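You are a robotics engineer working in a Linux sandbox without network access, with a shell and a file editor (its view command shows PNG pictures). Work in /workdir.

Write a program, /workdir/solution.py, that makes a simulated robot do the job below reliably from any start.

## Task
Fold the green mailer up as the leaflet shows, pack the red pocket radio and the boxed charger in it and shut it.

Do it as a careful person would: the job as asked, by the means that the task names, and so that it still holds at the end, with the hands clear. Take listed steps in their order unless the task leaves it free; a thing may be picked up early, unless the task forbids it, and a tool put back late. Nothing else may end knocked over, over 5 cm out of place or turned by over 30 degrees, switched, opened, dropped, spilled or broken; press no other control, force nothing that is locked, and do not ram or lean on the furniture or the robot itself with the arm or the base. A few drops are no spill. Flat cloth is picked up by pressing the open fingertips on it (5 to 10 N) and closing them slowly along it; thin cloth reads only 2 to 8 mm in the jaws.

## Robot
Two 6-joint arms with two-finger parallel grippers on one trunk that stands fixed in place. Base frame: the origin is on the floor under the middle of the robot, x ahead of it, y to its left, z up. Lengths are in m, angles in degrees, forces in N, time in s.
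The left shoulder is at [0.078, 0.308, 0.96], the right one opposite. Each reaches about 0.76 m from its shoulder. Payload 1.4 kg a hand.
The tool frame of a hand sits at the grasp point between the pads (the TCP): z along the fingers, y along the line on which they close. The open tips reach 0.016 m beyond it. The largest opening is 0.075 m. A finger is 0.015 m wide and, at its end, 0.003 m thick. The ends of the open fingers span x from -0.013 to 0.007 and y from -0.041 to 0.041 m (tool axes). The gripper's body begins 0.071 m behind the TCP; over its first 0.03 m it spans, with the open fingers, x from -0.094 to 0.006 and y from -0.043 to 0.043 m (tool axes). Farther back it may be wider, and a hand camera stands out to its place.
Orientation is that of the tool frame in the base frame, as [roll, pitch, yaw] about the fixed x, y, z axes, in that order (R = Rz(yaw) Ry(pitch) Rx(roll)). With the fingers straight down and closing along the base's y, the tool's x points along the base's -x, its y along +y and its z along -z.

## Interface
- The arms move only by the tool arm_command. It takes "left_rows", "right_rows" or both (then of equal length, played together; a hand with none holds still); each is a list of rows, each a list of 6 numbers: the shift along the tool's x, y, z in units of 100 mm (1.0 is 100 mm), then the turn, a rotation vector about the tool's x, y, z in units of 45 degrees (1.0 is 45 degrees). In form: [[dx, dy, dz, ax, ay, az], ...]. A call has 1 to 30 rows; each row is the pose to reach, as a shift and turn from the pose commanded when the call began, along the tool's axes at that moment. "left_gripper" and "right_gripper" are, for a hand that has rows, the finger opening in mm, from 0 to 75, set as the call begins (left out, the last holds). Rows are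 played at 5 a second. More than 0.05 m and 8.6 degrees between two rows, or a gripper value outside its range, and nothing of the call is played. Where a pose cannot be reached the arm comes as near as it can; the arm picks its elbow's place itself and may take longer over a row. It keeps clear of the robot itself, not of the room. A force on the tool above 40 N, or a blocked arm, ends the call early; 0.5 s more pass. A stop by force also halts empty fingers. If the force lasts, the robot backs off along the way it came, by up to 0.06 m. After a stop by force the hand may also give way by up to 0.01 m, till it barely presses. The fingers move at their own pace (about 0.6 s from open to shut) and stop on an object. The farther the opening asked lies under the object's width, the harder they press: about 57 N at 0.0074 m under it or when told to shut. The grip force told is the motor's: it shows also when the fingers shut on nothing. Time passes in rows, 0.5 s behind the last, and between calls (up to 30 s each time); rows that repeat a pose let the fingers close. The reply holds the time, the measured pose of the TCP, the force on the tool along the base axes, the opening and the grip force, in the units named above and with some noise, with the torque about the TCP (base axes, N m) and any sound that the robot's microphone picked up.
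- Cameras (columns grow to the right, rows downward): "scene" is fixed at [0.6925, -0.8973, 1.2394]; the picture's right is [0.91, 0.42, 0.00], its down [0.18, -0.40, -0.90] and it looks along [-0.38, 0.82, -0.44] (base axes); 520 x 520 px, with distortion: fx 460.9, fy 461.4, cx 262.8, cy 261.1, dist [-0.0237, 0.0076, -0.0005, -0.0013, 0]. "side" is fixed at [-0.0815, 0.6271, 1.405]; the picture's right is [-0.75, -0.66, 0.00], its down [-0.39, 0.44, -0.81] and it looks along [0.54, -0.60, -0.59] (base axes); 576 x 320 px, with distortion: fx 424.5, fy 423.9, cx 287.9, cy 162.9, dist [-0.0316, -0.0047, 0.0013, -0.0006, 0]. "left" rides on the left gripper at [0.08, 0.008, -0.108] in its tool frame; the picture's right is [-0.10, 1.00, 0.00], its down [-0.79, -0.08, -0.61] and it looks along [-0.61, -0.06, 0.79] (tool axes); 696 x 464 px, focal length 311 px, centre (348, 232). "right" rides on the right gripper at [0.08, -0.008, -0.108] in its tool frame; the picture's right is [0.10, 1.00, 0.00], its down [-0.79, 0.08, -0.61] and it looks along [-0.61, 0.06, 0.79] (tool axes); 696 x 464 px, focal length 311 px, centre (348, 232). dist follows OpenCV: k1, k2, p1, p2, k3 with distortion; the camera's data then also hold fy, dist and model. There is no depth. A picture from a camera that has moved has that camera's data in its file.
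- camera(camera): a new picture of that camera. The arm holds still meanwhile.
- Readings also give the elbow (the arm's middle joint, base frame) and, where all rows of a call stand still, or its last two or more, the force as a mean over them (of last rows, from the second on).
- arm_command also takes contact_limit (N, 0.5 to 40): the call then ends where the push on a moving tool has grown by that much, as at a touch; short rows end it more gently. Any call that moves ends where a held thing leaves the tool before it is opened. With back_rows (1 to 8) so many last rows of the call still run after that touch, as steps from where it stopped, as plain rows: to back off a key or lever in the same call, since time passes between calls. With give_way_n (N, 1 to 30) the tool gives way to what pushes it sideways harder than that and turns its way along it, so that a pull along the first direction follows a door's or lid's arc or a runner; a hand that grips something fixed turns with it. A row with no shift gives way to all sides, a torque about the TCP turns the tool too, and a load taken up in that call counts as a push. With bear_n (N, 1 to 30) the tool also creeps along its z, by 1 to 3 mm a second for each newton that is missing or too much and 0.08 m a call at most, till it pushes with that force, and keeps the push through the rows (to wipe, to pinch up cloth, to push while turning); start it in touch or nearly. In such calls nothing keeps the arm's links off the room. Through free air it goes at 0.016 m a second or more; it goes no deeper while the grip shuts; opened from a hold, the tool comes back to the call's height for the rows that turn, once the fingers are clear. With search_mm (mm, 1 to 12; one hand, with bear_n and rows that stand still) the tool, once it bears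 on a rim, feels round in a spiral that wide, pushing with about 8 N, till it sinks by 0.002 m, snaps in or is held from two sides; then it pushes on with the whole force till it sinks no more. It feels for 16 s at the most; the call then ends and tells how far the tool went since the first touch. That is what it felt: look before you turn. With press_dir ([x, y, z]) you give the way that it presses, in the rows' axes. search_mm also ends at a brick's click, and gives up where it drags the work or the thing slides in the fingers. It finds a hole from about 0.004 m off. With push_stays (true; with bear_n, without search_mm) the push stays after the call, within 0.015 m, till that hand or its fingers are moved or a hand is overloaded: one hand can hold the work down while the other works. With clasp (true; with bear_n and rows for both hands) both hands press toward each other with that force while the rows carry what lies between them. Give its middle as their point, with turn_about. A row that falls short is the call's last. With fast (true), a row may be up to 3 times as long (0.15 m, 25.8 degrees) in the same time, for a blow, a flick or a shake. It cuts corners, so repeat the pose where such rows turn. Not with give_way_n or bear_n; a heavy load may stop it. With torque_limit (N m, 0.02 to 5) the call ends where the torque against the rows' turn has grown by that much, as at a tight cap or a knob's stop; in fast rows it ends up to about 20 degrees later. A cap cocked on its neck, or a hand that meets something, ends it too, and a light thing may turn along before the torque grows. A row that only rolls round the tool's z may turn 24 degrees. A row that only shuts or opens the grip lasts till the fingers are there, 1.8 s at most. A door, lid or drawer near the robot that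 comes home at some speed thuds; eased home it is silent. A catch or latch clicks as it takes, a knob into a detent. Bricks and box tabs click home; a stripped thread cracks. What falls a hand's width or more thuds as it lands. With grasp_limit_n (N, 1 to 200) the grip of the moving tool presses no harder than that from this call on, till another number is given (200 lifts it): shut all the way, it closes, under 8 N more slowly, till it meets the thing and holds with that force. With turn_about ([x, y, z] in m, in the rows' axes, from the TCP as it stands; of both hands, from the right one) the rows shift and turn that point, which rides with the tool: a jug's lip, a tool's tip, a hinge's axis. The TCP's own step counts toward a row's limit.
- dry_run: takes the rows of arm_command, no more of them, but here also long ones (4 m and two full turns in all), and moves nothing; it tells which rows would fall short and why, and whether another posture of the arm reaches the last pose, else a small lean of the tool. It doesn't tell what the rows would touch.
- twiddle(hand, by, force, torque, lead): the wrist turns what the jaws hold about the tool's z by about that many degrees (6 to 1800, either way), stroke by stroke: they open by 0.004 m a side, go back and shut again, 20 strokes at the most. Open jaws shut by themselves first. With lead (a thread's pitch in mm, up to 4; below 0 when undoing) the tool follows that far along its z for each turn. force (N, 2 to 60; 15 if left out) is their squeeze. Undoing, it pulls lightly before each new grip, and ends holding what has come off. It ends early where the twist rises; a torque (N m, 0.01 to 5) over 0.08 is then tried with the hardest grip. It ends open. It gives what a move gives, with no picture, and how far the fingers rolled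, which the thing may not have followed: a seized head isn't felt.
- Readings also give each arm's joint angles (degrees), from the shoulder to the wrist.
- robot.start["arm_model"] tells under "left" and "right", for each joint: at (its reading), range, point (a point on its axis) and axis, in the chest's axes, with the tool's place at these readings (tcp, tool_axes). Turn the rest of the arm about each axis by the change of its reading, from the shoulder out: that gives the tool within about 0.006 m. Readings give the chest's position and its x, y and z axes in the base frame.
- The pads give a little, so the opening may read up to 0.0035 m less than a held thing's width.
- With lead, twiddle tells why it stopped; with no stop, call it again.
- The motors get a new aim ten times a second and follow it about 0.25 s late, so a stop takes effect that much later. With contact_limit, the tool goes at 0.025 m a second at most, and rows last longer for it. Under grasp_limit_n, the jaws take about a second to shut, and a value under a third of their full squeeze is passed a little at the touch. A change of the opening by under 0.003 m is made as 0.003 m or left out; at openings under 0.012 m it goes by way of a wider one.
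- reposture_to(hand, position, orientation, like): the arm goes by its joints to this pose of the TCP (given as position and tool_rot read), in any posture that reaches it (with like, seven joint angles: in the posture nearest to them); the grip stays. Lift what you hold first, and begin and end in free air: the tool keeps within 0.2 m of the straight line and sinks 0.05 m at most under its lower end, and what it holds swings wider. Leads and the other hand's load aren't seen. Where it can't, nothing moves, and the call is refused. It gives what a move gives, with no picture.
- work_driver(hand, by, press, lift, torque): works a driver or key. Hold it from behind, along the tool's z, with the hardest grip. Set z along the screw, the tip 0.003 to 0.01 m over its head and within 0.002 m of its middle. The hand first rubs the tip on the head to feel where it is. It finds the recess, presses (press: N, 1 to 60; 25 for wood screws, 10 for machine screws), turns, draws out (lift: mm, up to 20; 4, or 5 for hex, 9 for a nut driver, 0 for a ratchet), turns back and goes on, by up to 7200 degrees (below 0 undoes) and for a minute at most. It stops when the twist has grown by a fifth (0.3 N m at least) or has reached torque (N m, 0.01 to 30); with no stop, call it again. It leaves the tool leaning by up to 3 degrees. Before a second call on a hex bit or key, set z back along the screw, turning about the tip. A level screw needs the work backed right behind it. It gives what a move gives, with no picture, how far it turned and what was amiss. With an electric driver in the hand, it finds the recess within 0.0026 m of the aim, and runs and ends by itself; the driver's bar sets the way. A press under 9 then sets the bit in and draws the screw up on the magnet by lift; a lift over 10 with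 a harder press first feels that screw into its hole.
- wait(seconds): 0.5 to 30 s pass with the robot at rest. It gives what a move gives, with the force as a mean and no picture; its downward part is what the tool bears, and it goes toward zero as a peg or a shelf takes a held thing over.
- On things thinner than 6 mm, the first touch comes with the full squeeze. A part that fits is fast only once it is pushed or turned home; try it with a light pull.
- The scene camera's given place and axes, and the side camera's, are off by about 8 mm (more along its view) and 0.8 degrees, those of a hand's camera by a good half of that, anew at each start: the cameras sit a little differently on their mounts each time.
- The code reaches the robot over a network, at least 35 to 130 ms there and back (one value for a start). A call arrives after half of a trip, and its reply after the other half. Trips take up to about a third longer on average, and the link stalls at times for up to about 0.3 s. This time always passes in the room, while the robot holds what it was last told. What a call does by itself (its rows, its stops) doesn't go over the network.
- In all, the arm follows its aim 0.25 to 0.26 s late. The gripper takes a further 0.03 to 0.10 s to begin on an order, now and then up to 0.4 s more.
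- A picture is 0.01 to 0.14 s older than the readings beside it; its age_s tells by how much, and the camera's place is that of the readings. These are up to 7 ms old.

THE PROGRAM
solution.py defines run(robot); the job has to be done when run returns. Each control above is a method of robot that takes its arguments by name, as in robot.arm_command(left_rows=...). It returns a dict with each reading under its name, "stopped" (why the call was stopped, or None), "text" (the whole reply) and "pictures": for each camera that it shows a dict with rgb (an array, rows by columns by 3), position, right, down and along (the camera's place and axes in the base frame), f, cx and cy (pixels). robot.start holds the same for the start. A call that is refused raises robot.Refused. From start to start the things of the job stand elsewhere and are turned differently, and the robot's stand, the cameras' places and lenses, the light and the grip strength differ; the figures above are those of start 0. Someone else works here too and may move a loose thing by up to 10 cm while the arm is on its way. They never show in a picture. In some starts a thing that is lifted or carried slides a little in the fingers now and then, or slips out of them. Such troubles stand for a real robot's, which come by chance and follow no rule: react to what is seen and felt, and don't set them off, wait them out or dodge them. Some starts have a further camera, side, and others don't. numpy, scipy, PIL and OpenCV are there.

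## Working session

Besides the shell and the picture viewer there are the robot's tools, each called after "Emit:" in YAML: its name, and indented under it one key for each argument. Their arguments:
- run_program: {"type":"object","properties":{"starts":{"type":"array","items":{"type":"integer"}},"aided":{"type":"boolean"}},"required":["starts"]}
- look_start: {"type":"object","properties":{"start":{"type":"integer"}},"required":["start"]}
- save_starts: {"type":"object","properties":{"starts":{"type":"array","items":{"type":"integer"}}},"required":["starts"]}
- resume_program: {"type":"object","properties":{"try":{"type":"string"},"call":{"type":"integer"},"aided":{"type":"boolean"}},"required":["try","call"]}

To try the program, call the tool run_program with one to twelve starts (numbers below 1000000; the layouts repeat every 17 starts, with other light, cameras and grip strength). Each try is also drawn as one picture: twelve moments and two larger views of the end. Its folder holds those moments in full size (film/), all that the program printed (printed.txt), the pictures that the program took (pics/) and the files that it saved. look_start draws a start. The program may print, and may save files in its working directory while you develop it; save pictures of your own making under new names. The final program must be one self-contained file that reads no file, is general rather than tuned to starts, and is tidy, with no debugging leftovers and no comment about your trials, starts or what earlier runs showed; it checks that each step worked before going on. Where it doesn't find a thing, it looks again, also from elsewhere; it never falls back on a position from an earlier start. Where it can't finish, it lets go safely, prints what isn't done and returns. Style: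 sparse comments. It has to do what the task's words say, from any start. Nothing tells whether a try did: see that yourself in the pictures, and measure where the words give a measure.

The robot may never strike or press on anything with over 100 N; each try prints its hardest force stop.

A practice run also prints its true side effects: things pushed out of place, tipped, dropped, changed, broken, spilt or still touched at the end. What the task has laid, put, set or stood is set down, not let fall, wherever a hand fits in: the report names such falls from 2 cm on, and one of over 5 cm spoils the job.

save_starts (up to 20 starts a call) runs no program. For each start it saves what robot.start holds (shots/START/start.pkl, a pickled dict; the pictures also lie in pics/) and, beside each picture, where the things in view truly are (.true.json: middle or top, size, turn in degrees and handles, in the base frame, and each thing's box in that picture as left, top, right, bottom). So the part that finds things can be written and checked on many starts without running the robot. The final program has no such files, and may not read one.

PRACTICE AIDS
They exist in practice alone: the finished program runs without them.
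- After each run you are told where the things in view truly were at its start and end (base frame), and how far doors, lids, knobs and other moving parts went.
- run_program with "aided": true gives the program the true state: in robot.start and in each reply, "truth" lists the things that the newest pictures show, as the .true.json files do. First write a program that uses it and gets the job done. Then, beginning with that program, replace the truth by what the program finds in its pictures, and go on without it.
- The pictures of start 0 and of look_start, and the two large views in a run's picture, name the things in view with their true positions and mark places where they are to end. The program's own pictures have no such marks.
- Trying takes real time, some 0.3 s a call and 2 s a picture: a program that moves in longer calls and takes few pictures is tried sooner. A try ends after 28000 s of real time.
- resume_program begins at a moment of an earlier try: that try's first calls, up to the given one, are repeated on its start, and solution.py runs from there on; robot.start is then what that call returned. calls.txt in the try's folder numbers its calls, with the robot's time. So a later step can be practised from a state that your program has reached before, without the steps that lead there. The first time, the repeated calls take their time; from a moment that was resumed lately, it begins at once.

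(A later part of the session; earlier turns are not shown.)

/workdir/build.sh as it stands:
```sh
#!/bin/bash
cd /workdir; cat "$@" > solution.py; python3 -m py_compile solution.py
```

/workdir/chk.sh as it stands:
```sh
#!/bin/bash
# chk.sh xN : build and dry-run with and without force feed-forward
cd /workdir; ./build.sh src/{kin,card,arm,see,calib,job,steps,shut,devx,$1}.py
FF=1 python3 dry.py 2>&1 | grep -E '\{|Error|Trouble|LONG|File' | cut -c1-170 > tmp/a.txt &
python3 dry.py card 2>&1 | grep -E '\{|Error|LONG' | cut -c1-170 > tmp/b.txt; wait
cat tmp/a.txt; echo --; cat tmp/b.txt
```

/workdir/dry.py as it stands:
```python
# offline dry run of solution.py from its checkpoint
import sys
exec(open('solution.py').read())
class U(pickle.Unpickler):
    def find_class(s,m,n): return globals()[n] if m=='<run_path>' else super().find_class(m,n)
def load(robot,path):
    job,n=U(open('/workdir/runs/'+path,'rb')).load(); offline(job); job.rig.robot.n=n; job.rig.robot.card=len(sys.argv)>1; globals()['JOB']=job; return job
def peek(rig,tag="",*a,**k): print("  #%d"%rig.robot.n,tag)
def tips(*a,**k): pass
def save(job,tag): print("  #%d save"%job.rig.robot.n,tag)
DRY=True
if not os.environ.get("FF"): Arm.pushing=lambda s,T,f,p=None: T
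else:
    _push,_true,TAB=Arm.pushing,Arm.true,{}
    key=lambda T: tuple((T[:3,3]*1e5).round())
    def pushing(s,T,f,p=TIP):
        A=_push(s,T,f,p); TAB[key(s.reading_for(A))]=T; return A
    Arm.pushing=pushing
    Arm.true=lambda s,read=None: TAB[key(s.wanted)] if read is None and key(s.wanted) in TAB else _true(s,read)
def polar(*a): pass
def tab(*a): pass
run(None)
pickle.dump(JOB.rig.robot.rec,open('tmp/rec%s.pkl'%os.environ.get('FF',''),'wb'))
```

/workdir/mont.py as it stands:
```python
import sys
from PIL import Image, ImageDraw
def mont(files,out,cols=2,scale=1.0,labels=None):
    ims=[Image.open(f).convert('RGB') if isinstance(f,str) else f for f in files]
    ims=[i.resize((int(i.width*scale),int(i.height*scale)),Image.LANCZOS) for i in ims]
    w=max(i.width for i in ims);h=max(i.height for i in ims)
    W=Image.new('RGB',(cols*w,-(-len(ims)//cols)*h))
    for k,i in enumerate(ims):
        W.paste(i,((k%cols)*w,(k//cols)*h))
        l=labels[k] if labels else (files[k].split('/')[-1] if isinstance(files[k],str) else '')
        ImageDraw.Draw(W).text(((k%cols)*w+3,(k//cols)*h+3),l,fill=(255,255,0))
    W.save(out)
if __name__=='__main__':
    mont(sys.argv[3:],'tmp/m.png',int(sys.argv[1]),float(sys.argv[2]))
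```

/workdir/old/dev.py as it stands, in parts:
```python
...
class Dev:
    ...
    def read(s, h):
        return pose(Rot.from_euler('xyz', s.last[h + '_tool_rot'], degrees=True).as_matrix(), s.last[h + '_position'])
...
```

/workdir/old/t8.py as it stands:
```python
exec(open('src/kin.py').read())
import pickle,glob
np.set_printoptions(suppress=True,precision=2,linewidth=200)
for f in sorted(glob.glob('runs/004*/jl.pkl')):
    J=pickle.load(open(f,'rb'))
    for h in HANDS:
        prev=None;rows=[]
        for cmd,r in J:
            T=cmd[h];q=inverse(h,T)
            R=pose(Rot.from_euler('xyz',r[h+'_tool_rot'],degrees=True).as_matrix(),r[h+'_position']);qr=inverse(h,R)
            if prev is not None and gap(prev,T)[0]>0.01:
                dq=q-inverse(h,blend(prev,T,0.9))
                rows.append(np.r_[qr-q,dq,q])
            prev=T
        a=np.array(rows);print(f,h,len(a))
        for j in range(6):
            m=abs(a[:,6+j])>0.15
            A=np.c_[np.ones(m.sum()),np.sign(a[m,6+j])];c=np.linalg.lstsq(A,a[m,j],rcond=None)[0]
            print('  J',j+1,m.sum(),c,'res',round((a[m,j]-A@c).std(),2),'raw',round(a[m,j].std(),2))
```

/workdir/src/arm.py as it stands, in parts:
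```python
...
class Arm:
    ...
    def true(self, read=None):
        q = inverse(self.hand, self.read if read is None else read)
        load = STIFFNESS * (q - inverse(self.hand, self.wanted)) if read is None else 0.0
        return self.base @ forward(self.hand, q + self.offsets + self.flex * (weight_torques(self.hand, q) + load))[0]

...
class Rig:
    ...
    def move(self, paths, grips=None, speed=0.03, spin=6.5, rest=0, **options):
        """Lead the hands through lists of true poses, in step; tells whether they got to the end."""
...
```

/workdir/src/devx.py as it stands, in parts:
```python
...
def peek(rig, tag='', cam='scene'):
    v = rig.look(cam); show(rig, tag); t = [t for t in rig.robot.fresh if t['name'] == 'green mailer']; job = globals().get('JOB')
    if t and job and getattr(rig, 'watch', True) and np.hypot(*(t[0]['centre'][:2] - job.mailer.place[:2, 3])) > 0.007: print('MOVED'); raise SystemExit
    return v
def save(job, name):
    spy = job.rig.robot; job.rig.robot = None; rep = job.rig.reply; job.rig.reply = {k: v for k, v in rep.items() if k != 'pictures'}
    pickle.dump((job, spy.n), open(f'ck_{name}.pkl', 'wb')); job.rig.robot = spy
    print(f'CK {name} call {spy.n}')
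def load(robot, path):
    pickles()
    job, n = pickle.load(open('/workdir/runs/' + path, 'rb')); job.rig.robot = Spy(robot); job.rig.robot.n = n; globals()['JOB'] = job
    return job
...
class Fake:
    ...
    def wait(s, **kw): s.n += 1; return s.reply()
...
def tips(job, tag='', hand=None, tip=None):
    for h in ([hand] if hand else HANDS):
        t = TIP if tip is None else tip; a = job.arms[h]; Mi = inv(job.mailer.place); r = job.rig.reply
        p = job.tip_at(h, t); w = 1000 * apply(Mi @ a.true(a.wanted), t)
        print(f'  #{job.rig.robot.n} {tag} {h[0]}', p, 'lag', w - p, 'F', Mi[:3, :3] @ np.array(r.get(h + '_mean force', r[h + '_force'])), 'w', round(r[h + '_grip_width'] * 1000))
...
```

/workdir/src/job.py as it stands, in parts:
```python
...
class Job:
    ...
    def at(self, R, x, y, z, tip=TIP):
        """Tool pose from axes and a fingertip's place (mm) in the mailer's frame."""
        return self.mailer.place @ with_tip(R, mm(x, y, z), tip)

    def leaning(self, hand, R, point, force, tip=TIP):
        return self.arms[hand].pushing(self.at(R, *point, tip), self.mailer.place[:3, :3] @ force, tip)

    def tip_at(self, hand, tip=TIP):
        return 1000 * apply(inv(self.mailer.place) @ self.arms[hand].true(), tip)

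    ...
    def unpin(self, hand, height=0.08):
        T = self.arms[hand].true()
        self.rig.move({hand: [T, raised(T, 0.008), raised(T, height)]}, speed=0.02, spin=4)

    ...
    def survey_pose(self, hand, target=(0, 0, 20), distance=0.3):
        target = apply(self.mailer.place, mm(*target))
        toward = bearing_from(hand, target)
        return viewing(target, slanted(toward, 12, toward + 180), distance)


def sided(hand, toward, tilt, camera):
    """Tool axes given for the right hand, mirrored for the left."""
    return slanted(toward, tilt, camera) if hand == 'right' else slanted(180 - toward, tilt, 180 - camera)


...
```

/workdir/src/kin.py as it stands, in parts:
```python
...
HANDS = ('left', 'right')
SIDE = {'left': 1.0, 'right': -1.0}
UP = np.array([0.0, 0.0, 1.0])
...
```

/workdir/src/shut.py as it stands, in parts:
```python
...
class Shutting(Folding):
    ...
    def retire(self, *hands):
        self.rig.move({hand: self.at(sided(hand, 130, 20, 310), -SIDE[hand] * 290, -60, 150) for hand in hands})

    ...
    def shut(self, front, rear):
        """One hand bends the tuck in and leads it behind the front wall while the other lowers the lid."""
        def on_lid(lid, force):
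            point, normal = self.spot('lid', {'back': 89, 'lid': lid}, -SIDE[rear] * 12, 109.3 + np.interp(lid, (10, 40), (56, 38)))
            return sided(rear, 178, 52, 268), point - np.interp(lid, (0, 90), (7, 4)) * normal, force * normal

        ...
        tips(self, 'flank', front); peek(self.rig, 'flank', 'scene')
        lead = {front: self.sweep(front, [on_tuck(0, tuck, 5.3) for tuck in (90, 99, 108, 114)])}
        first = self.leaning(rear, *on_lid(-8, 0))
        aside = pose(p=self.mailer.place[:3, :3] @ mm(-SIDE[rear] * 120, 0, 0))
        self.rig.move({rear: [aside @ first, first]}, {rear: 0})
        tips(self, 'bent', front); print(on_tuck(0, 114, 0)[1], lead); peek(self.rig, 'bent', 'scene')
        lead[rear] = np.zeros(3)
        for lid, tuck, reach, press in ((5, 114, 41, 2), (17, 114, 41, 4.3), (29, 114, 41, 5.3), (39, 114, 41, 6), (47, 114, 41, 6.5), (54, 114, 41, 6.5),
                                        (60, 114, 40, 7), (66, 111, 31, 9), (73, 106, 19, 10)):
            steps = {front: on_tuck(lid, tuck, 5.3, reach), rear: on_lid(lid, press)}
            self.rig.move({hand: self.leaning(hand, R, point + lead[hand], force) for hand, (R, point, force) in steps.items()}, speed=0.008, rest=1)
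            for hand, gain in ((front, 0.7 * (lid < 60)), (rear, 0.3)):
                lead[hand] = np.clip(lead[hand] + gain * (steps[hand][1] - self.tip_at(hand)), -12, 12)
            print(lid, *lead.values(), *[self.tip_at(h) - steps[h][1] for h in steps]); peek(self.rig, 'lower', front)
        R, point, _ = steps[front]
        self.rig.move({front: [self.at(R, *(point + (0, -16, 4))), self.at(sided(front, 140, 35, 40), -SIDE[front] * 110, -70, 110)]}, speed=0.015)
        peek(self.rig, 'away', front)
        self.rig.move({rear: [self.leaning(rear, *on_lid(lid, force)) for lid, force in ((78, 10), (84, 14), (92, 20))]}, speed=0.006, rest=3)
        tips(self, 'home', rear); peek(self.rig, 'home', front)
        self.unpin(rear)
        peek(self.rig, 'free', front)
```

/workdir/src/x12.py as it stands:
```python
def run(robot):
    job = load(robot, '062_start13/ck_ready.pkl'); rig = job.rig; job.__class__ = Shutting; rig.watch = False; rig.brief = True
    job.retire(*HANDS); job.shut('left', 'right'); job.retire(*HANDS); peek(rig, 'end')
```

View /workdir/tmp/m.png

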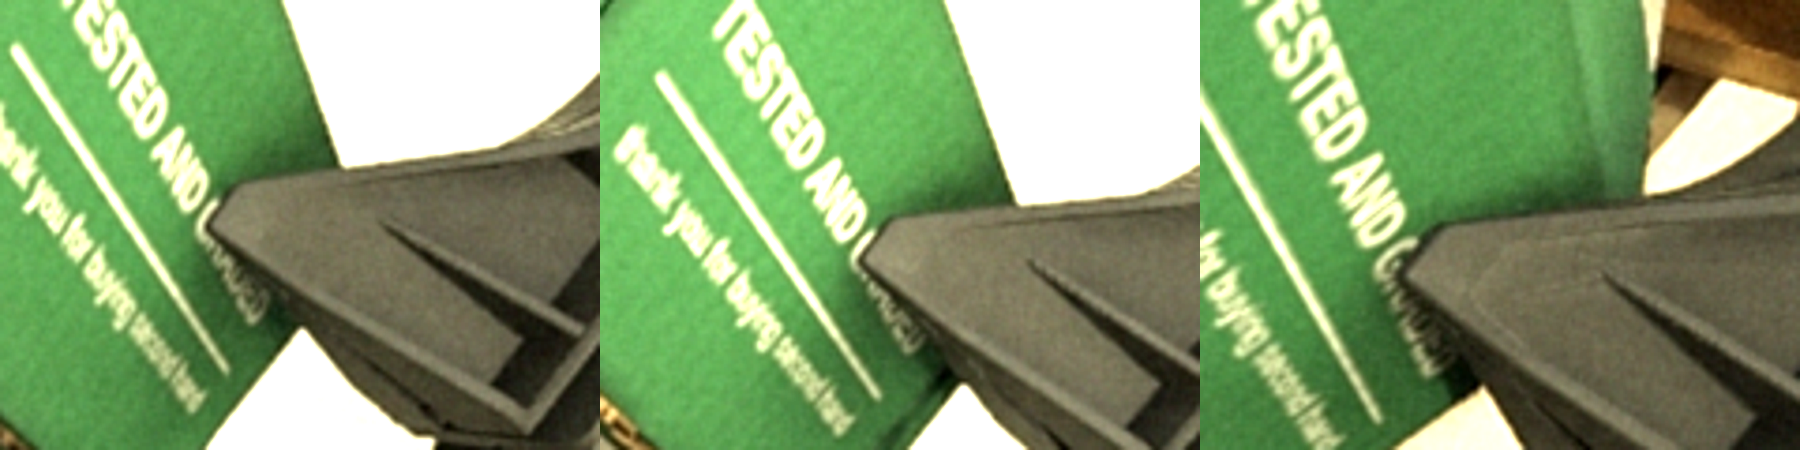

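```bash
cd /workdir; python3 - <<'E'
s=open('src/shut.py').read()
i=s.index("        self.rig.move({rear: [self.leaning(rear, *on_lid(lid, force)) for lid, force in ((78, 10)")
s=s[:i]+'''        self.unpin(rear, 0.04)
        peek(self.rig, 'let go', front)
        self.retire(front)
        R = sided(rear, 160, 30, 340)
        self.rig.move({rear: [self.at(R, 0, -34, 105), self.at(R, 0, -34, 62), self.leaning(rear, R, (0, -34, 60), -7 * UP)]}, speed=0.012, rest=3)
        tips(self, 'home', rear); peek(self.rig, 'home')
        self.unpin(rear)
        peek(self.rig, 'free')
'''
s=s.replace("(66, 111, 31, 9), (73, 106, 19, 10)","(66, 111, 31, 8), (73, 106, 19, 8.5)")
s=s.replace("print(lid, *lead.values(), *[self.tip_at(h) - steps[h][1] for h in steps]); peek(self.rig, 'lower', front)","lid > 50 and peek(self.rig, 'lower', front)")
open('src/shut.py','w').write(s)
open('src/x12.py','w').write('''def run(robot):
    job = load(robot, '062_start13/ck_ready.pkl'); rig = job.rig; job.__class__ = Shutting; rig.watch = False; rig.brief = True
    job.retire(*HANDS); job.shut('left', 'right'); job.retire(*HANDS); peek(rig, 'end')
    if 'DRY' not in globals(): rig.robot.wait(seconds=20); peek(rig, 'end')
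    rig.move({h: job.survey_pose(h, (-SIDE[h] * 80, -30, 60)) for h in HANDS}, {'left': 75, 'right': 75}); peek(rig, '', 'left'); peek(rig, '', 'right'); save(job, 'shut')
''')
E
./chk.sh x12 | grep -v "r:lid"
```

```text
[ -4.   11.7 147.6] {'left': array([ 0., -0., -0.])}
--
  #468 {'l:tuck': 0}
  #469 {'l:tuck': -1}
  #470 {'l:tuck': 1}
[ -4.   11.7 147.6] {'left': array([0.9, 0.5, 3.1])}
  #490 {'r:tuck': 0}
```

Emit:
resume_program:
  try: "062_start13"
  call: 466
  aided: true

```text
start 13: the program ran to its end; ended at 874 s after 41 calls; force stops 0; side effects: none; picture: runs/064_start13/film.png
truly, at the start (base frame, m): green mailer middle [0.395, -0.043, 0.741], turned 150.0 degrees; red pocket radio middle [0.375, -0.462, 0.749], turned -123.0 degrees; green mailer inside top [0.393, -0.046, 0.743], turned 150.0 degrees; boxed charger middle [0.438, 0.331, 0.748], turned -108.0 degrees; green mailer right front ear middle [0.338, 0.082, 0.741], turned to -0.0 degrees (shut 90.0, open 0.0); green mailer right wall top middle [0.261, 0.035, 0.741], turned to -0.0 degrees (shut 90.0, open 0.0); green mailer right outer wall middle [0.289, 0.019, 0.741], turned to -0.0 degrees (shut 90.0, open 0.0); green mailer right inner wall middle [0.234, 0.051, 0.741], turned to -0.0 degrees (shut 90.0, open 0.0); green mailer front wall middle [0.436, 0.026, 0.741], turned to 0.0 degrees (shut 90.0, open 0.0); green mailer right back ear middle [0.258, -0.054, 0.741], turned to 0.0 degrees (shut 90.0, open 0.0); green mailer lid middle [0.314, -0.18, 0.741], turned to -0.0 degrees (shut 90.0, open 0.0); green mailer back wall middle [0.354, -0.112, 0.741], turned to -0.0 degrees (shut 90.0, open 0.0); green mailer right lid wing middle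 [0.225, -0.129, 0.741], turned to 0.0 degrees (shut 90.0, open 0.0); green mailer tuck flap middle [0.276, -0.245, 0.741], turned to -0.0 degrees (shut 90.0, open 0.0); green mailer left lid wing middle [0.403, -0.233, 0.741], turned to 0.0 degrees (shut 90.0, open 0.0); green mailer left back ear middle [0.452, -0.168, 0.741], turned to 0.0 degrees (shut 90.0, open 0.0)
truly, at the end (base frame, m): green mailer middle [0.393, -0.032, 0.741], turned -89.0 degrees; red pocket radio middle [0.398, -0.018, 0.752], turned -88.0 degrees; green mailer inside top [0.397, -0.032, 0.743], turned -89.0 degrees; boxed charger middle [0.401, -0.048, 0.769], turned 91.0 degrees; green mailer left wall top middle [0.392, 0.058, 0.799], turned to 94.8 degrees (shut 90.0, open 0.0); green mailer right wall top middle [0.395, -0.122, 0.799], turned to 94.3 degrees (shut 90.0, open 0.0); green mailer right lid wing middle [0.396, -0.114, 0.776], turned to 89.9 degrees (shut 90.0, open 0.0); green mailer left lid wing middle [0.393, 0.049, 0.776], turned to 93.5 degrees (shut 90.0, open 0.0); green mailer left outer wall middle [0.391, 0.061, 0.771], turned to 89.5 degrees (shut 90.0, open 0.0); green mailer right outer wall middle [0.395, -0.126, 0.771], turned to 89.5 degrees (shut 90.0, open 0.0); green mailer left inner wall middle [0.392, 0.054, 0.771], turned to 84.5 degrees (shut 90.0, open 0.0); green mailer right inner wall middle [0.395, -0.119, 0.771], turned to 84.9 degrees (shut 90.0, open 0.0); green mailer front wall middle [0.341, -0.033, 0.77], turned to 89.2 degrees (shut 90.0, open 0.0); green mailer tuck flap middle [0.344, -0.033, 0.769], turned to 88.1 degrees (shut 90.0, open 0.0); green mailer lid middle [0.394, -0.032, 0.797], turned to 91.5 degrees (shut 90.0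, open 0.0); green mailer back wall middle [0.444, -0.031, 0.771], turned to 91.2 degrees (shut 90.0, open 0.0)
truly, parts that move: green mailer right front ear turns from 90 (shut) to 0 (open) degrees: -0 at the start, -0 to 89.4 on the way, 89.4 at the end; green mailer right wall top turns from 90 (shut) to 0 (open) degrees: -0 at the start, -0 to 94.3 on the way, 94.3 at the end; green mailer right outer wall turns from 90 (shut) to 0 (open) degrees: -0 at the start, -0 to 89.5 on the way, 89.5 at the end; green mailer right inner wall turns from 90 (shut) to 0 (open) degrees: -0 at the start, -0 to 84.9 on the way, 84.9 at the end; green mailer front wall turns from 90 (shut) to 0 (open) degrees: 0 at the start, 0 to 89.5 on the way, 89.2 at the end; green mailer right back ear turns from 90 (shut) to 0 (open) degrees: 0 at the start, 0 to 0 on the way, 0 at the end; green mailer lid turns from 90 (shut) to 0 (open) degrees: -0 at the start, -0 to 91.5 on the way, 91.5 at the end; green mailer back wall turns from 90 (shut) to 0 (open) degrees: -0 at the start, -0 to 91.3 on the way, 91.2 at the end
  #471 flank l [ -5.3  15.5 165.8] lag [-11.6  -7.8 -34. ] F [-0.9 -0.7  3.7] w 0
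  #472 flank M[0.392, -0.032, 0.741] y-89.0 t0 tf=82 li=3 llw=94 rlw=90
  #477 bent l [ -3.8  15.4 153.8] lag [-18.7 -14.1 -43.4] F [-0.6 -0.9  5.7] w 0
[ -4.   11.7 147.6] {'left': array([ -0.2,  -7.1, -11. ])}
  #478 bent M[0.392, -0.032, 0.741] y-89.0 t0 tf=104 li=4 rlw=90 llw=94
  #485 lower M[0.393, -0.032, 0.741] y-89.0 t0 tf=113 li=52 rlw=90 llw=94
  #487 lower M[0.393, -0.032, 0.741] y-89.0 t0 tf=113 li=60 rlw=90 llw=94
  #489 lower M[0.393, -0.032, 0.741] y-89.0 t0 tf=109 li=68 rlw=90 llw=94
  #491 lower M[0.393, -0.032, 0.741] y-89.0 t0 li=77 tf=100 rlw=90 llw=94
  #493 away M[0.393, -0.032, 0.741] y-89.0 t0 li=79 rlw=90 tf=99 llw=94
  #495 let go M[0.393, -0.032, 0.741] y-89.0 t0 li=82 rlw=90 tf=97 llw=94
  #497 home r [  2.1 -34.5  59.6] lag [ 15.3 -19.5 -22.6] F [0.6 0.5 9.2] w 0
  #498 home M[0.393, -0.032, 0.741] y-89.0 t0 li=92 tf=88 rlw=90 llw=94
  #500 free M[0.393, -0.032, 0.741] y-89.0 t0 li=92 tf=88 rlw=90 llw=94
  #502 end M[0.393, -0.032, 0.741] y-89.0 t0 rlw=90 llw=94 li=92
  #504 end M[0.393, -0.032, 0.741] y-89.0 t0 rlw=90 llw=94 li=92
  #506  M[0.393, -0.032, 0.741] y-89.0 t0 rlw=90 llw=94 tf=88 li=92
  #507  M[0.393, -0.032, 0.741] y-89.0 t0 rlw=90 llw=94 tf=88 li=92
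CK shut call 507
```

```bash
cd /workdir
cat src/x2.py src/x3.py src/x6.py src/x8.py; cat lib.py opt.py dry.py; cat t8.py
```

```text
def run(robot):
    job = load(robot, '019_start13/ck_A.pkl'); rig = job.rig
    front, back = Arc(20, -51.4, -90), Arc(0, 51.4, 90)
    F = lambda *a: job.behind('left', front, 0, *a)
    B = lambda *a: job.behind('right', back, 0, *a)
    def go(hand, arc, p, speed=0.008, cam=None):
        rig.move({hand: [job.behind(hand, arc, 0, *a) for a in p]}, speed=speed, rest=1); polar(job, hand, arc); peek(rig, str(p[-1]), cam or hand)
    rig.move({'left': job.at(slanted(90, 5, 0), 20, -100, 80)}, {'left': 60})
    job.pin('right', slanted(-90, 45, 0), 20, 75, 20)
    job.raise_edge('left', Arc(20, 51.4, -90), 0, 160.8, 42, 10, 2.5)
    peek(rig, 'off', 'left')
    rig.move({'left': [job.at(slanted(90, 30, 0), 20, -135, 70), F(6, 85, 58)]}, {'left': 0})
    rig.move({'left': [F(4, 70, 58), F(4, 46, 58)]}, speed=0.015)
    job.unpin('right', 0.06)
    job.pin('right', slanted(-90, 30, 0), 20, 5, 20, above=70); peek(rig, 'pinned', 'left')
    go('left', front, [(15, 48, 58, 5), (30, 48, 58, 6), (45, 48, 58, 5)])
    rig.move({'left': [F(20, 48, 58), F(15, 80, 58), job.at(slanted(90, 56, 0), 0, -110, 60)]}); peek(rig, 'off', 'left')
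    job.unpin('right', 0.10)
    job.pin('left', slanted(90, 55, 0), 0, -25, 18, above=30); peek(rig, 'pinned', 'right')
    save(job, 'V')
    rig.move({'right': [job.at(slanted(-90, 30, 0), 0, 250, 130), B(8, 245, 58)]})
    rig.move({'right': [B(4, 225, 58), B(4, 185, 58)]}); peek(rig, 'under', 'right')
    go('right', back, [(15, 180, 65, 1), (30, 150, 72, 1.5), (45, 100, 70, 2.5)], 0.012)
    go('right', back, [(60, 60, 62, 4), (75, 46, 55, 5), (90, 46, 45, 5)], cam='scene')
    go('right', back, [(110, 46, 30, 5), (135, 46, 20, 5)], cam='scene')
    T = job.arms['left'].true()
    rig.move({'left': [T, raised(T, 0.005), job.at(slanted(90, 55, 0), 0, -110, 32), job.at(slanted(90, 50, 0), 0, -200, 50)]}); peek(rig, 'unpinned')
    for p in ((148, 45, 10, 10), (155, 45, 5, 15), (158, 45, 5, 20)):
        go('right', back, [p], cam='scene')
    rig.move({'right': [B(145, 46, 10, 5), B(120, 46, 25, 2), B(90, 46, 45, 0), B(60, 60, 50, 0), B(50, 150, 35)]}, speed=0.02, rest=1)
    peek(rig, 'released', 'left'); save(job, 'back')
def ear(job, hand, wall):
    rig = job.rig; s = -SIDE[hand]; name = f'{hand} {wall} ear'
    if wall == 'back':
        plan = [(-12, 180, 55, 270, 0), (10, 180, 55, 270, 2), (35, 175, 55, 265, 2), (60, 160, 52, 250, 1.5), (90, 140, 48, 230, 1.5), (120, 128, 45, 218, 1.5), (145, 125, 45, 215, 1.5), (165, 125, 45, 215, 1.5)]
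    else:
        plan = [(-12, 160, 32, 340, 0), (10, 160, 32, 340, 2), (35, 165, 32, 345, 2), (60, 170, 32, 350, 1.5), (90, 172, 34, 352, 1.5), (120, 174, 36, 354, 1.5), (145, 176, 38, 356, 1.5), (165, 176, 38, 356, 1.5)]
    y = 73 if wall == 'back' else -73
    P = lambda a, toward, tilt, cam, f, r=37: job.against(hand, sided(hand, toward, tilt, cam), name, {name: a}, s * (90 + r), y, f)
    first = P(-35, *plan[0][1:])
    side = pose(p=job.mailer.place[:3, :3] @ mm(s * 50, 0, 50))
    rig.move({hand: [raised(side @ first, 0.04), side @ first, first]}, {hand: 0})
    for part in (plan[:3], plan[3:5], plan[5:]):
        rig.move({hand: [P(*a) for a in part]}, speed=0.008, rest=1)
        job.mailer = job.mailer.changed({name: part[-1][0] - 20})
    peek(rig, f'{name} {part[-1][0]}', other(hand))
    back = [P(a, t, ti, c, 0) for a, t, ti, c, f in plan[:2:-1]]
    job.mailer = job.mailer.changed({name: 85})
    rig.move({hand: back + [side @ back[-1]]}, speed=0.02); peek(rig, 'off', other(hand))
def run(robot):
    job = load(robot, '026_start13/ck_back.pkl'); rig = job.rig
    job.mailer = job.mailer.changed({'back': 80, 'front': 18, 'left back ear': -8, 'right back ear': -8})
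    front = Arc(22, -51.4, -90)
    F = lambda *a: job.behind('left', front, 0, *a)
    over = slanted(180, 22, 0)
    rig.move({'right': [job.at(over, 0, 150, 235), job.at(over, -20, -15, 235)], 'left': [job.at(slanted(90, 30, 0), 0, -160, 120), job.at(slanted(110, 25, 0), 0, -160, 130)]})
    job.observe(('back', 'front'))
    job.pin('right', slanted(240, 10, 0), -22, 10, 20, above=150)
    rig.move({'left': [job.at(slanted(90, 45, 0), 22, -135, 50), F(6, 80, 58)]}, {'left': 0})
    rig.move({'left': [F(6, 46, 58)]}, speed=0.015)
    R = slanted(90, 57, 0)
    lead = job.sweep('left', [front.push(R, a, 48, f) for a, f in ((20, 3), (35, 5), (50, 6), (65, 6), (80, 6), (95, 6), (110, 6), (122, 6), (134, 6))])
    polar(job, 'left', front); print(lead); peek(rig, 'swept', 'left')
    lead = job.sweep('left', [front.push(R, a, 48, f) for a, f in ((143, 10), (148, 15), (150, 16))])
    polar(job, 'left', front); print(lead); peek(rig, 'pressed', 'left')
    rig.move({'left': [F(135, 46, 52, 3), F(100, 46, 55, 1), F(60, 55, 50), F(55, 120, 40)]}, speed=0.02)
    job.unpin('right', 0.10); job.mailer = job.mailer.changed({'front': 80, 'left front ear': -8, 'right front ear': -8})
    rig.move({'right': job.at(slanted(180, 15, 0), 40, -40, 110), 'left': job.at(slanted(110, 25, 0), 0, -190, 130)})
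    job.observe(('back', 'front'))
    save(job, 'walls')
    point, normal = job.spot('front', {}, 50, -51.4 - 28)
    R = turn((1, 0, 0), 90 - job.mailer.folds['front']) @ slanted(180, 18, 0)
    rig.move({'right': job.at(R, *(point - 70 * R[:, 2])), 'left': PARKED['left']}, {'right': 30})
    rig.move({'right': job.at(R, *point)}, speed=0.02)
    rig.move({}, {'right': 0}, grasp_limit_n=20, rest=4)
    grip = inv(job.mailer.place) @ job.arms['right'].true(); goal = on_table(0.38, -0.03, -90)
    rig.move({'right': [blend(job.mailer.place, goal, t) @ grip for t in np.linspace(0, 1, 7)[1:]]}, spin=5, rest=2)
    job.mailer = job.mailer.changed(place=job.arms['right'].true() @ inv(grip)); job.mailer.place = on_table(*job.mailer.place[:2, 3], yaw_of(job.mailer.place))
    rig.move({}, {'right': 30}, rest=3)
    rig.move({'right': [job.at(R, *(point - 70 * R[:, 2])), job.survey_pose('right', (90, -20, 20))], 'left': [PARKED['left'], job.survey_pose('left', (-90, -20, 20))]}, {'left': 75, 'right': 75})
    job.observe(); save(job, 'B')
    for hand in ('right', 'left'):
        s = -SIDE[hand]
        job.pin(other(hand), sided(hand, 75, 30, 260), -55 * s, 0, 18, above=100)
        ear(job, hand, 'back'); ear(job, hand, 'front')
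        job.unpin(other(hand), 0.1)
        rig.move(PARKED)
    rig.move({h: job.survey_pose(h, (-SIDE[h] * 90, -20, 20)) for h in HANDS}, {'left': 75, 'right': 75})
    job.observe(); save(job, 'ears')
def run(robot):
    job = load(robot, '032_start13/ck_B.pkl'); rig = job.rig; job.__class__ = Folding
    job.mailer = job.mailer.changed({'back': 74})
    for hand in ('left', 'right'):
        s = -SIDE[hand]
        rig.move(PARKED)
        job.pin(other(hand), sided(hand, 61, 25, 280), -40 * s, -9, 20, above=100)
        job.ear(hand, 'back'); job.ear(hand, 'front')
        if hand == 'left': job.unpin(other(hand), 0.1)
    job.press_up('right', 'front'); job.press_up('right', 'back')
    job.mailer = job.mailer.changed({'back': 83, 'front': 81}); peek(rig, 'up', 'right')
    save(job, 'ears')
    job.side('right')
def run(robot):
    job = load(robot, '051_start13/ck_left2.pkl'); rig = job.rig; job.__class__ = Folding; rig.watch = False
    job.stand_by('right'); rig.move({h: job.survey_pose(h, (-SIDE[h] * 70, -10, 20)) for h in HANDS})
    job.observe({'left outer': 6, 'left top': 8, 'left inner': 4})
    job.hold_walls('right'); job.roll('left'); peek(rig, 'rolled', 'left')
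    job.unpin('right', 0.05); rig.move({'right': job.at(slanted(174, 40, 174), 130, -30, 120)}); job.seat('left'); job.stand_by('left'); job.pin_base('left'); save(job, 'left')
    job.side('right'); job.stand_by('left'); job.seat('left'); job.roll('right'); job.seat('right')
    job.stand_by('left'); job.stand_by('right')
    rig.move({h: job.survey_pose(h, (-SIDE[h] * 60, -20, 20)) for h in HANDS}, {'left': 75, 'right': 75})
    job.observe(); peek(rig, 'done', 'right'); save(job, 'box')
import glob,json,pickle,sys,time,os
from PIL import Image
from mont import mont
for f in ('kin','card','arm','see','calib','job','steps','shut','devx'): exec(open(f'/workdir/src/{f}.py').read())
np.set_printoptions(suppress=True,precision=2,linewidth=200)
def readpic(f):
    p=json.load(open(f[:-4]+'.json')); p['rgb']=np.array(Image.open(f).convert('RGB')); return p
def draw(v,mailer=None,edges=None):
    im=v.rgb.copy()
    if mailer is not None:
        for n,T in v.faces(mailer).items():
            pts=clipped(apply(T,CORNERS[n]),v.pose)
            if len(pts)>2: cv2.polylines(im,[np.round(v.project(pts)*8).astype(np.int32)],True,(255,0,255),1,cv2.LINE_AA,3)
    if edges is not None:
        for u in edges.uv: cv2.circle(im,(int(u[0]+.5),int(u[1]+.5)),1,(255,255,0),-1)
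    return Image.fromarray(im)
class U(pickle.Unpickler):
    def find_class(s,m,n): return globals()[n] if m=='<run_path>' else super().find_class(m,n)
def unp(f): return U(open(f,'rb')).load()
from lib import *
from scipy.spatial import cKDTree
from scipy.optimize import differential_evolution
def card_cloud(m, skip=(), step=3):
    P=[]
    for n,T in m.frames().items():
        if n in skip: continue
        c=(CORNERS[n][:,:2]*1000).astype(np.float32); lo,hi=c.min(0),c.max(0)
        g=[(x,y,0) for x in np.linspace(lo[0],hi[0],int((hi[0]-lo[0])/step)+2) for y in np.linspace(lo[1],hi[1],int((hi[1]-lo[1])/step)+2) if cv2.pointPolygonTest(c,(float(x),float(y)),False)>=0]
        P.append(apply(T,np.array(g)/1000))
    return np.vstack(P)
def swept(hand,n0,n1,every=2):
    P=[]
    for f in ('tmp/rec.pkl','tmp/rec1.pkl'):
        r=[e for e in U2(open(f,'rb')).load() if e[1]==hand and n0<=e[0]<=n1]
        P+=[body(hand,e[2],e[3]) for e in r[::every]]
    P=np.vstack(P); return np.unique(np.round(P/0.004),axis=0)*0.004
class U2(pickle.Unpickler):
    def find_class(s,m,n): return globals()[n] if m in('<run_path>','__main__') else super().find_class(m,n)
def beam(P):
    m=(P[:,2]>.83)&(P[:,2]<.94); return (P[m,0].min()-.13)*1000 if m.any() else 99
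from scipy.spatial import ConvexHull
_H={}
def hulls(w):
    if w not in _H:
        parts=[]
        for s in (1,-1):
            parts.append([(x,s*(w/2+y),z) for z,x0,t in ((16,-5,3),(-60,-80,26),(-71,-90,26)) for x in (x0,7) for y in (0,t)])
        parts.append([(x,y,z) for x in (-94,6) for y in (-43,43) for z in (-71,-101)])
        parts.append([(x,y,z) for x in (62,106) for y in (-26,26) for z in (-96,-140)])
        parts.append([(x,y,z) for x in (6,62) for y in (-15,15) for z in (-100,-125)])
        parts.append([(-44+34*np.cos(a),34*np.sin(a),z) for a in np.arange(0,6.2,.52) for z in (-101,-200)])
        _H[w]=[np.unique(ConvexHull(np.array(p,float)).equations.round(5),axis=0) for p in parts]
    return _H[w]
def sdist(T,w,P):
    """signed distance (mm) from points to the hand"""
    q=apply(inv(T),P)*1000
    return min((q@E[:,:3].T+E[:,3]).max(1).min() for E in hulls(w))
# offline dry run of solution.py from its checkpoint
import sys
exec(open('solution.py').read())
class U(pickle.Unpickler):
    def find_class(s,m,n): return globals()[n] if m=='<run_path>' else super().find_class(m,n)
def load(robot,path):
    job,n=U(open('/workdir/runs/'+path,'rb')).load(); offline(job); job.rig.robot.n=n; job.rig.robot.card=len(sys.argv)>1; globals()['JOB']=job; return job
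def peek(rig,tag="",*a,**k): print("  #%d"%rig.robot.n,tag)
def tips(*a,**k): pass
def save(job,tag): print("  #%d save"%job.rig.robot.n,tag)
DRY=True
if not os.environ.get("FF"): Arm.pushing=lambda s,T,f,p=None: T
else:
    _push,_true,TAB=Arm.pushing,Arm.true,{}
    key=lambda T: tuple((T[:3,3]*1e5).round())
    def pushing(s,T,f,p=TIP):
        A=_push(s,T,f,p); TAB[key(s.reading_for(A))]=T; return A
    Arm.pushing=pushing
    Arm.true=lambda s,read=None: TAB[key(s.wanted)] if read is None and key(s.wanted) in TAB else _true(s,read)
def polar(*a): pass
def tab(*a): pass
run(None)
pickle.dump(JOB.rig.robot.rec,open('tmp/rec%s.pkl'%os.environ.get('FF',''),'wb'))
from lib import *
ims=[]
for s in range(17):
    st=pickle.load(open(f'shots/{s}/start.pkl','rb'))
    v=View(st['pictures']['scene'],'scene')
    im=np.stack([from_above(v,v.rgb[...,k]) for k in range(3)],-1)[20:210].astype(np.uint8)
    im=np.ascontiguousarray(im[::-1,::-1])
    for x in (0.2,0.4,0.6): cv2.line(im,(0,int(189-x/CELL)),(319,int(189-x/CELL)),(255,255,0) if x==.4 else (0,200,255),1)
    for y in (-0.2,0,0.2): cv2.line(im,(int(159-y/CELL),0),(int(159-y/CELL),189),(255,0,255) if y==0 else (0,200,255),1)
    cv2.putText(im,str(s),(3,14),0,0.5,(255,0,0),2); ims.append(im)
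ims+=[ims[0]*0]*3
Image.fromarray(np.vstack([np.hstack(ims[i:i+5]) for i in range(0,20,5)])).save('tmp/m.png')
```

```bash
cd /workdir; python3 t8.py; python3 - <<'E'
import json,pickle
for s in range(17):
    st=pickle.load(open(f'shots/{s}/start.pkl','rb'))
    p=st['pictures']
    print(s, [round(x,2) for x in p['scene']['position']], p['scene']['rgb'].shape[:2], 'side' in p and [round(x,2) for x in p['side']['position']], [round(x,2) for x in st['left_position']], [round(x,2) for x in st['right_position']])
print([ (t['name'],) for t in json.load(open('shots/0/pics/000_scene.true.json')) if 'mailer' not in t['name']] if True else '')
E
```

```text
0 [np.float64(0.69), np.float64(-0.9), np.float64(1.24)] (520, 520) [np.float64(-0.08), np.float64(0.63), np.float64(1.4)] [0.29, 0.42, 0.98] [0.23, -0.5, 0.97]
1 [np.float64(0.31), np.float64(1.02), np.float64(1.1)] (520, 520) [np.float64(-0.15), np.float64(1.42), np.float64(1.85)] [0.35, 0.18, 0.95] [0.35, -0.5, 0.95]
2 [np.float64(-0.02), np.float64(-0.82), np.float64(1.12)] (520, 520) [np.float64(0.68), np.float64(-0.51), np.float64(1.6)] [0.27, 0.05, 0.95] [0.37, -0.31, 0.95]
3 [np.float64(-0.08), np.float64(0.85), np.float64(1.1)] (520, 520) [np.float64(-0.39), np.float64(1.23), np.float64(1.84)] [0.29, 0.17, 0.99] [0.31, -0.12, 0.95]
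4 [np.float64(-0.15), np.float64(0.85), np.float64(1.1)] (520, 520) [np.float64(1.19), np.float64(0.18), np.float64(1.57)] [0.24, 0.49, 1.0] [0.36, -0.49, 0.95]
5 [np.float64(0.26), np.float64(0.84), np.float64(1.17)] (520, 520) [np.float64(0.75), np.float64(-0.79), np.float64(1.42)] [0.27, -0.02, 0.95] [0.18, -0.53, 0.98]
6 [np.float64(-0.11), np.float64(-0.94), np.float64(1.44)] (520, 520) [np.float64(1.24), np.float64(0.12), np.float64(1.52)] [0.28, 0.43, 1.0] [0.35, -0.24, 1.0]
7 [np.float64(0.14), np.float64(-0.87), np.float64(1.13)] (520, 520) [np.float64(-0.27), np.float64(0.47), np.float64(1.53)] [0.27, 0.04, 0.99] [0.36, -0.26, 0.95]
8 [np.float64(0.17), np.float64(1.12), np.float64(1.16)] (520, 520) [np.float64(0.94), np.float64(0.34), np.float64(1.57)] [0.24, 0.48, 1.0] [0.31, -0.11, 0.95]
9 [np.float64(-0.14), np.float64(1.26), np.float64(1.19)] (520, 520) [np.float64(-0.14), np.float64(-0.43), np.float64(1.51)] [0.27, 0.58, 0.95] [0.29, -0.42, 0.99]
10 [np.float64(-0.23), np.float64(1.1), np.float64(1.23)] (520, 520) [np.float64(0.83), np.float64(-0.85), np.float64(1.4)] [0.27, 0.04, 0.95] [0.25, -0.6, 0.95]
11 [np.float64(0.11), np.float64(0.94), np.float64(1.05)] (520, 520) [np.float64(1.18), np.float64(0.08), np.float64(1.44)] [0.34, 0.51, 0.95] [0.33, -0.21, 0.95]
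12 [np.float64(0.1), np.float64(0.84), np.float64(1.12)] (520, 520) [np.float64(0.07), np.float64(0.51), np.float64(1.64)] [0.31, 0.38, 0.95] [0.23, -0.61, 0.95]
13 [np.float64(0.61), np.float64(0.89), np.float64(1.24)] (520, 520) [np.float64(0.05), np.float64(0.75), np.float64(1.46)] [0.32, 0.1, 0.95] [0.3, -0.15, 1.02]
14 [np.float64(-0.15), np.float64(0.9), np.float64(1.14)] (520, 520) [np.float64(0.9), np.float64(0.34), np.float64(1.66)] [0.29, 0.16, 0.99] [0.31, -0.12, 0.95]
15 [np.float64(0.17), np.float64(0.95), np.float64(1.09)] (520, 520) [np.float64(1.01), np.float64(0.29), np.float64(1.7)] [0.35, 0.5, 0.95] [0.24, -0.48, 1.02]
16 [np.float64(0.21), np.float64(0.95), np.float64(1.13)] (520, 520) [np.float64(-0.12), np.float64(1.43), np.float64(1.75)] [0.35, 0.18, 0.95] [0.26, -0.47, 1.0]Traceback (most recent call last):
  File "<stdin>", line 6, in <module>
TypeError: string indices must be integers, not 'str'
```

View /workdir/tmp/m.png

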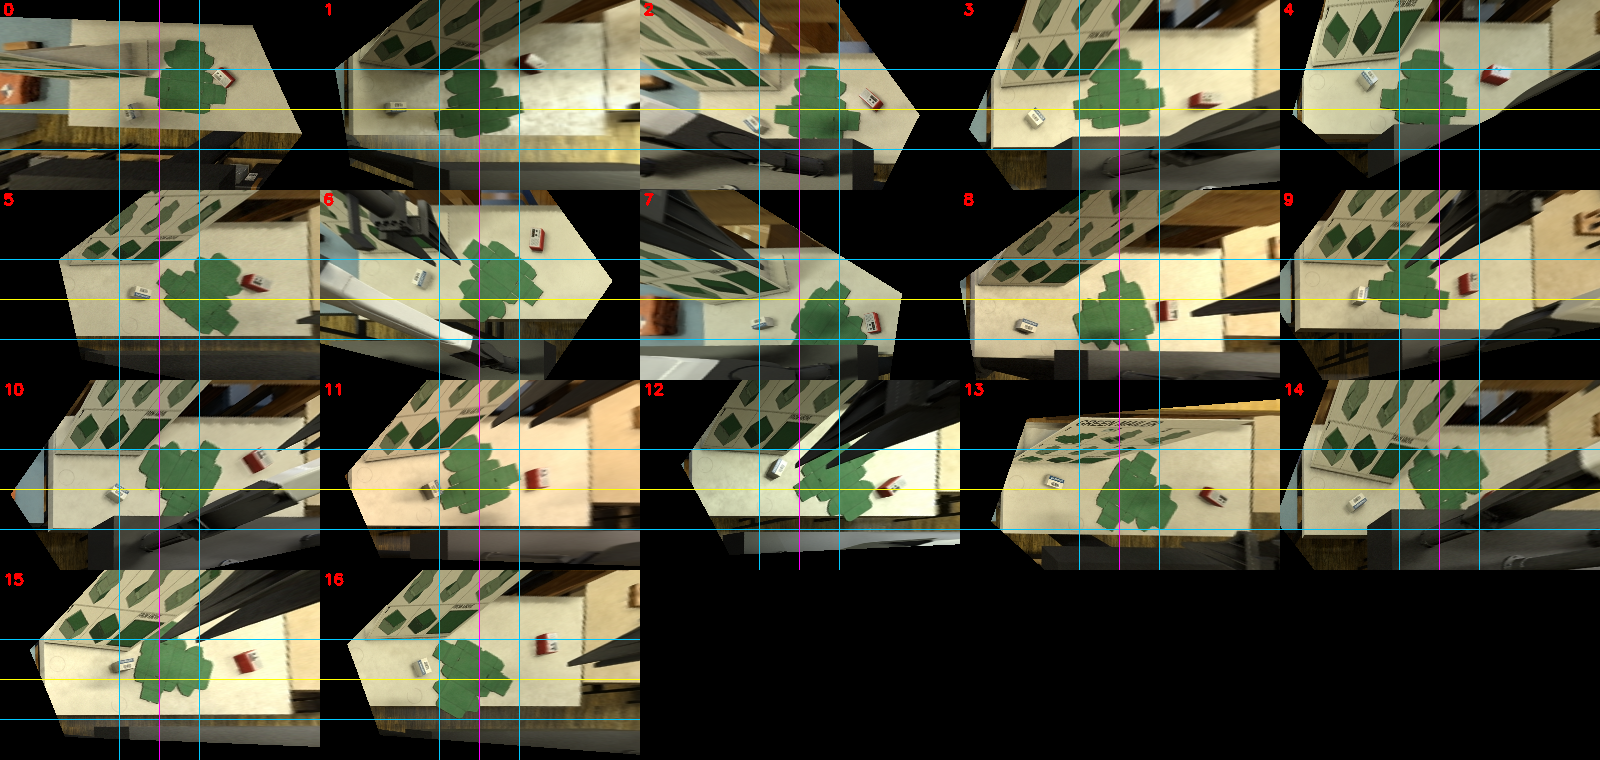

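```bash
cd /workdir; for d in runs/0[01]*; do echo -n "$(basename $d):$(ls $d/pics/*_{left,right}.png 2>/dev/null | wc -l) "; done; echo; python3 - <<'E'
import json
t=json.load(open('/workdir/shots/0/pics/000_scene.true.json'))
print(type(t), t.keys() if isinstance(t,dict) else '')
for k,v in t.items():
    if isinstance(v,list):
        for x in v:
            if 'mailer' not in x['name']: print(x)
E
python3 mont.py 6 0.37 $(for s in 0 1 2 3 4 5 6 7 8 9 10 11 12 13 14 15 16; do echo shots/$s/pics/000_left.png; done)
```

```text
002_start0:7 003_start3:17 004_start2:46 004_start3:46 005_start3:14 006_start3:20 007_start3:20 008_start3:5 009_start3:7 010_start3:7 011_start3:19 012_start3:14 013_start3:18 013_start6:18 014_start13:16 015_start13:0 016_start13:0 017_start13:4 018_start13:0 019_start13:6 
<class 'dict'> dict_keys(['time_s', 'things'])
{'name': 'red pocket radio', 'centre': [0.548, -0.313, 0.749], 'size': [0.098, 0.056, 0.018], 'yaw': 49.0, 'tilt': 0, 'foot_top_z': [0.74, 0.758], 'box': [303, 361, 371, 403]}
{'name': 'boxed charger', 'centre': [0.362, 0.16, 0.748], 'size': [0.075, 0.048, 0.017], 'yaw': -160.0, 'tilt': 0, 'foot_top_z': [0.74, 0.757], 'box': [309, 246, 339, 260]}
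{'name': 'leaflet', 'centre': [0.622, 0.309, 0.873], 'size': [0.42, 0.193, 0.265], 'yaw': -86.0, 'tilt': 0, 'foot_top_z': [0.74, 1.005], 'box': [386, 141, 479, 296]}
```

View /workdir/tmp/m.png

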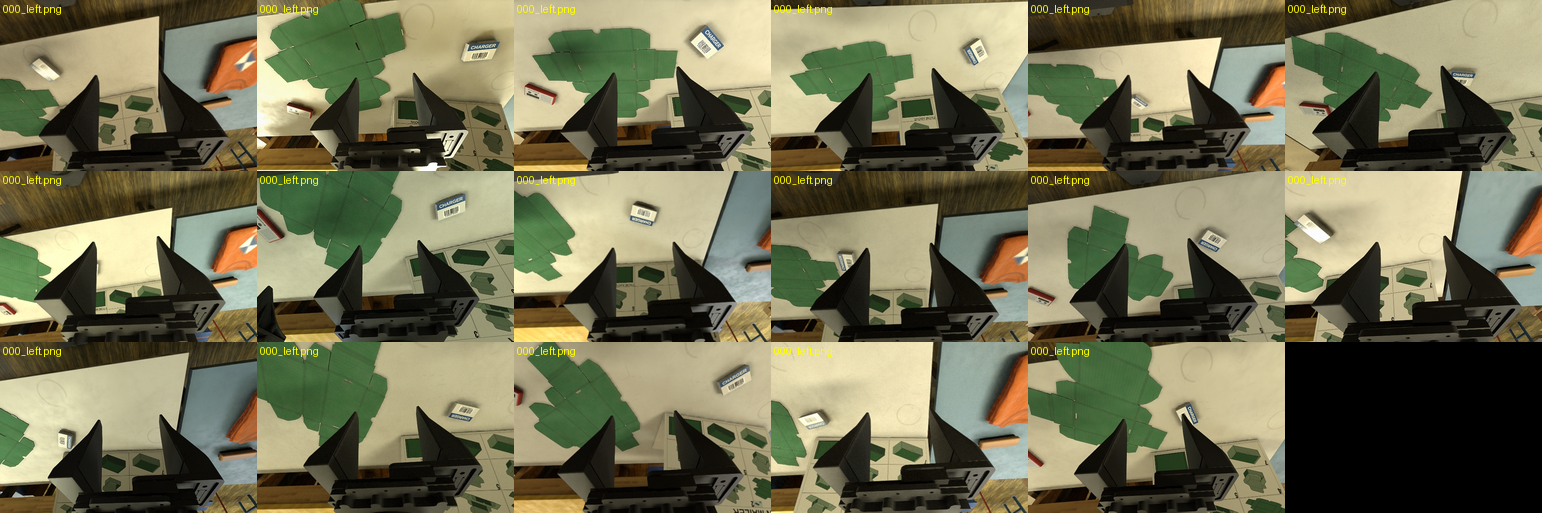

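```bash
cd /workdir; cat > lay.py <<'E'
import json,glob,numpy as np
EDGE=[.30,.27,.17,.21,.23,.22,.30,.12,.12,.25,.20,.22,.26,.18,.17,.22,.27]
LAY=[]
for s in range(17):
    d={}
    for f in glob.glob(f'/workdir/shots/{s}/pics/*.true.json'):
        for t in json.load(open(f))['things']: d[t['name']]=t
    L=d['leaflet']; a=np.radians(L['yaw']); ex=np.array([np.cos(a),np.sin(a)]); ey=np.array([-np.sin(a),np.cos(a)])
    corner=np.array(L['centre'][:2])+0.21*ex-0.0965*ey
    LAY.append(dict(mailer=(*d['green mailer']['centre'][:2],d['green mailer']['yaw']),radio=(*d['red pocket radio']['centre'][:2],d['red pocket radio']['yaw']),charger=(*d['boxed charger']['centre'][:2],d['boxed charger']['yaw']),corner=corner,lyaw=L['yaw'],edge=EDGE[s]))
if __name__=='__main__':
    for s,l in enumerate(LAY): print(s,l['mailer'],l['radio'],l['charger'],l['corner'].round(3),l['lyaw'],l['edge'])
E
python3 lay.py; cat src/x1.py; cat runs/019_start13/printed.txt | head -20
```

```text
def run(robot):
    rig = Rig(Spy(robot)); log = []
    play = rig.play
    def spy(rows, grips, options):
        before = {h: rig.arms[h].wanted for h in rows}
        ok = play(rows, grips, options)
        for h in rows: log.append((h, [inverse(h, T) for T in [before[h]] + rows[h]], inverse(h, rig.arms[h].read)))
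        return ok
    rig.play = spy
    for h in HANDS:
        rig.settle(h)
    print(rig.reply['text'][:300])
    rig.move(PARKED)
    place, share = find_blank([View(robot.start['pictures'][c], c) for c in ('scene', 'left', 'right')])
    cal = Calibration(rig); t = time.process_time()
    P = cal.survey(place, 8)
    print(P[:3, 3] * 1000, yaw_of(P), rig.robot.truth['green mailer'], len(cal.sights), len(cal.views), time.process_time() - t)
    print(cal.errors); print('rms', np.sqrt(np.mean(cal.fit.fun[40:] ** 2)))
    cal.rig = None
    pickle.dump((log, cal.sights, cal.corners, cal.views, cal.errors, P), open('cal.pkl', 'wb'))
  #63 slid M[0.384, -0.017, 0.742] y173.0 t0
blank [384.7 -15.4] 173.8 366
  #71 slid M[0.38, -0.019, 0.742] y176.0 t0
blank [381.1 -18.1] 176.1 385
CK A call 73
  #79 catch r [  1.8 268.4   1.6] lag [ 1.9 -6.4 -2.5] F [-0.6  1.5  1.6] w 30
  #80 catch r [  3.6 259.3   1.8] lag [ 0.3 -2.8 -2. ] F [0.7 1.3 1.1] w 30
  #81 catch r [  3.5 257.7   1.8] lag [  1.9 -14.7  -1.2] F [-1.6  5.   1. ] w 30
  #82 catch r [  3.6 257.5   1.6] lag [  1.8 -20.   -0.1] F [-0.9  5.9  3.2] w 30
  #83 catch r [  3.2 257.6   1.6] lag [  2.3 -22.3   0.2] F [-1.5  6.3  1.5] w 30
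  #84 catch r [  3.2 257.7   1.6] lag [  2.  -22.3   0.2] F [-0.4  5.9  1.1] w 30
  #85 arc r [  5.  230.7  31.4] lag [ 0.2 -3.4  0.4] F [ 0.7  1.7 -0.1] w 30
  #86 lifted M[0.38, -0.019, 0.742] y176.0 t0
  #88 off M[0.38, -0.019, 0.742] y176.0 t0
CK tuck call 89Traceback (most recent call last):
  File "/workdir/lay.py", line 8, in <module>
    L=d['leaflet']; a=np.radians(L['yaw']); ex=np.array([np.cos(a),np.sin(a)]); ey=np.array([-np.sin(a),np.cos(a)])
      ~^^^^^^^^^^^
KeyError: 'leaflet'
```

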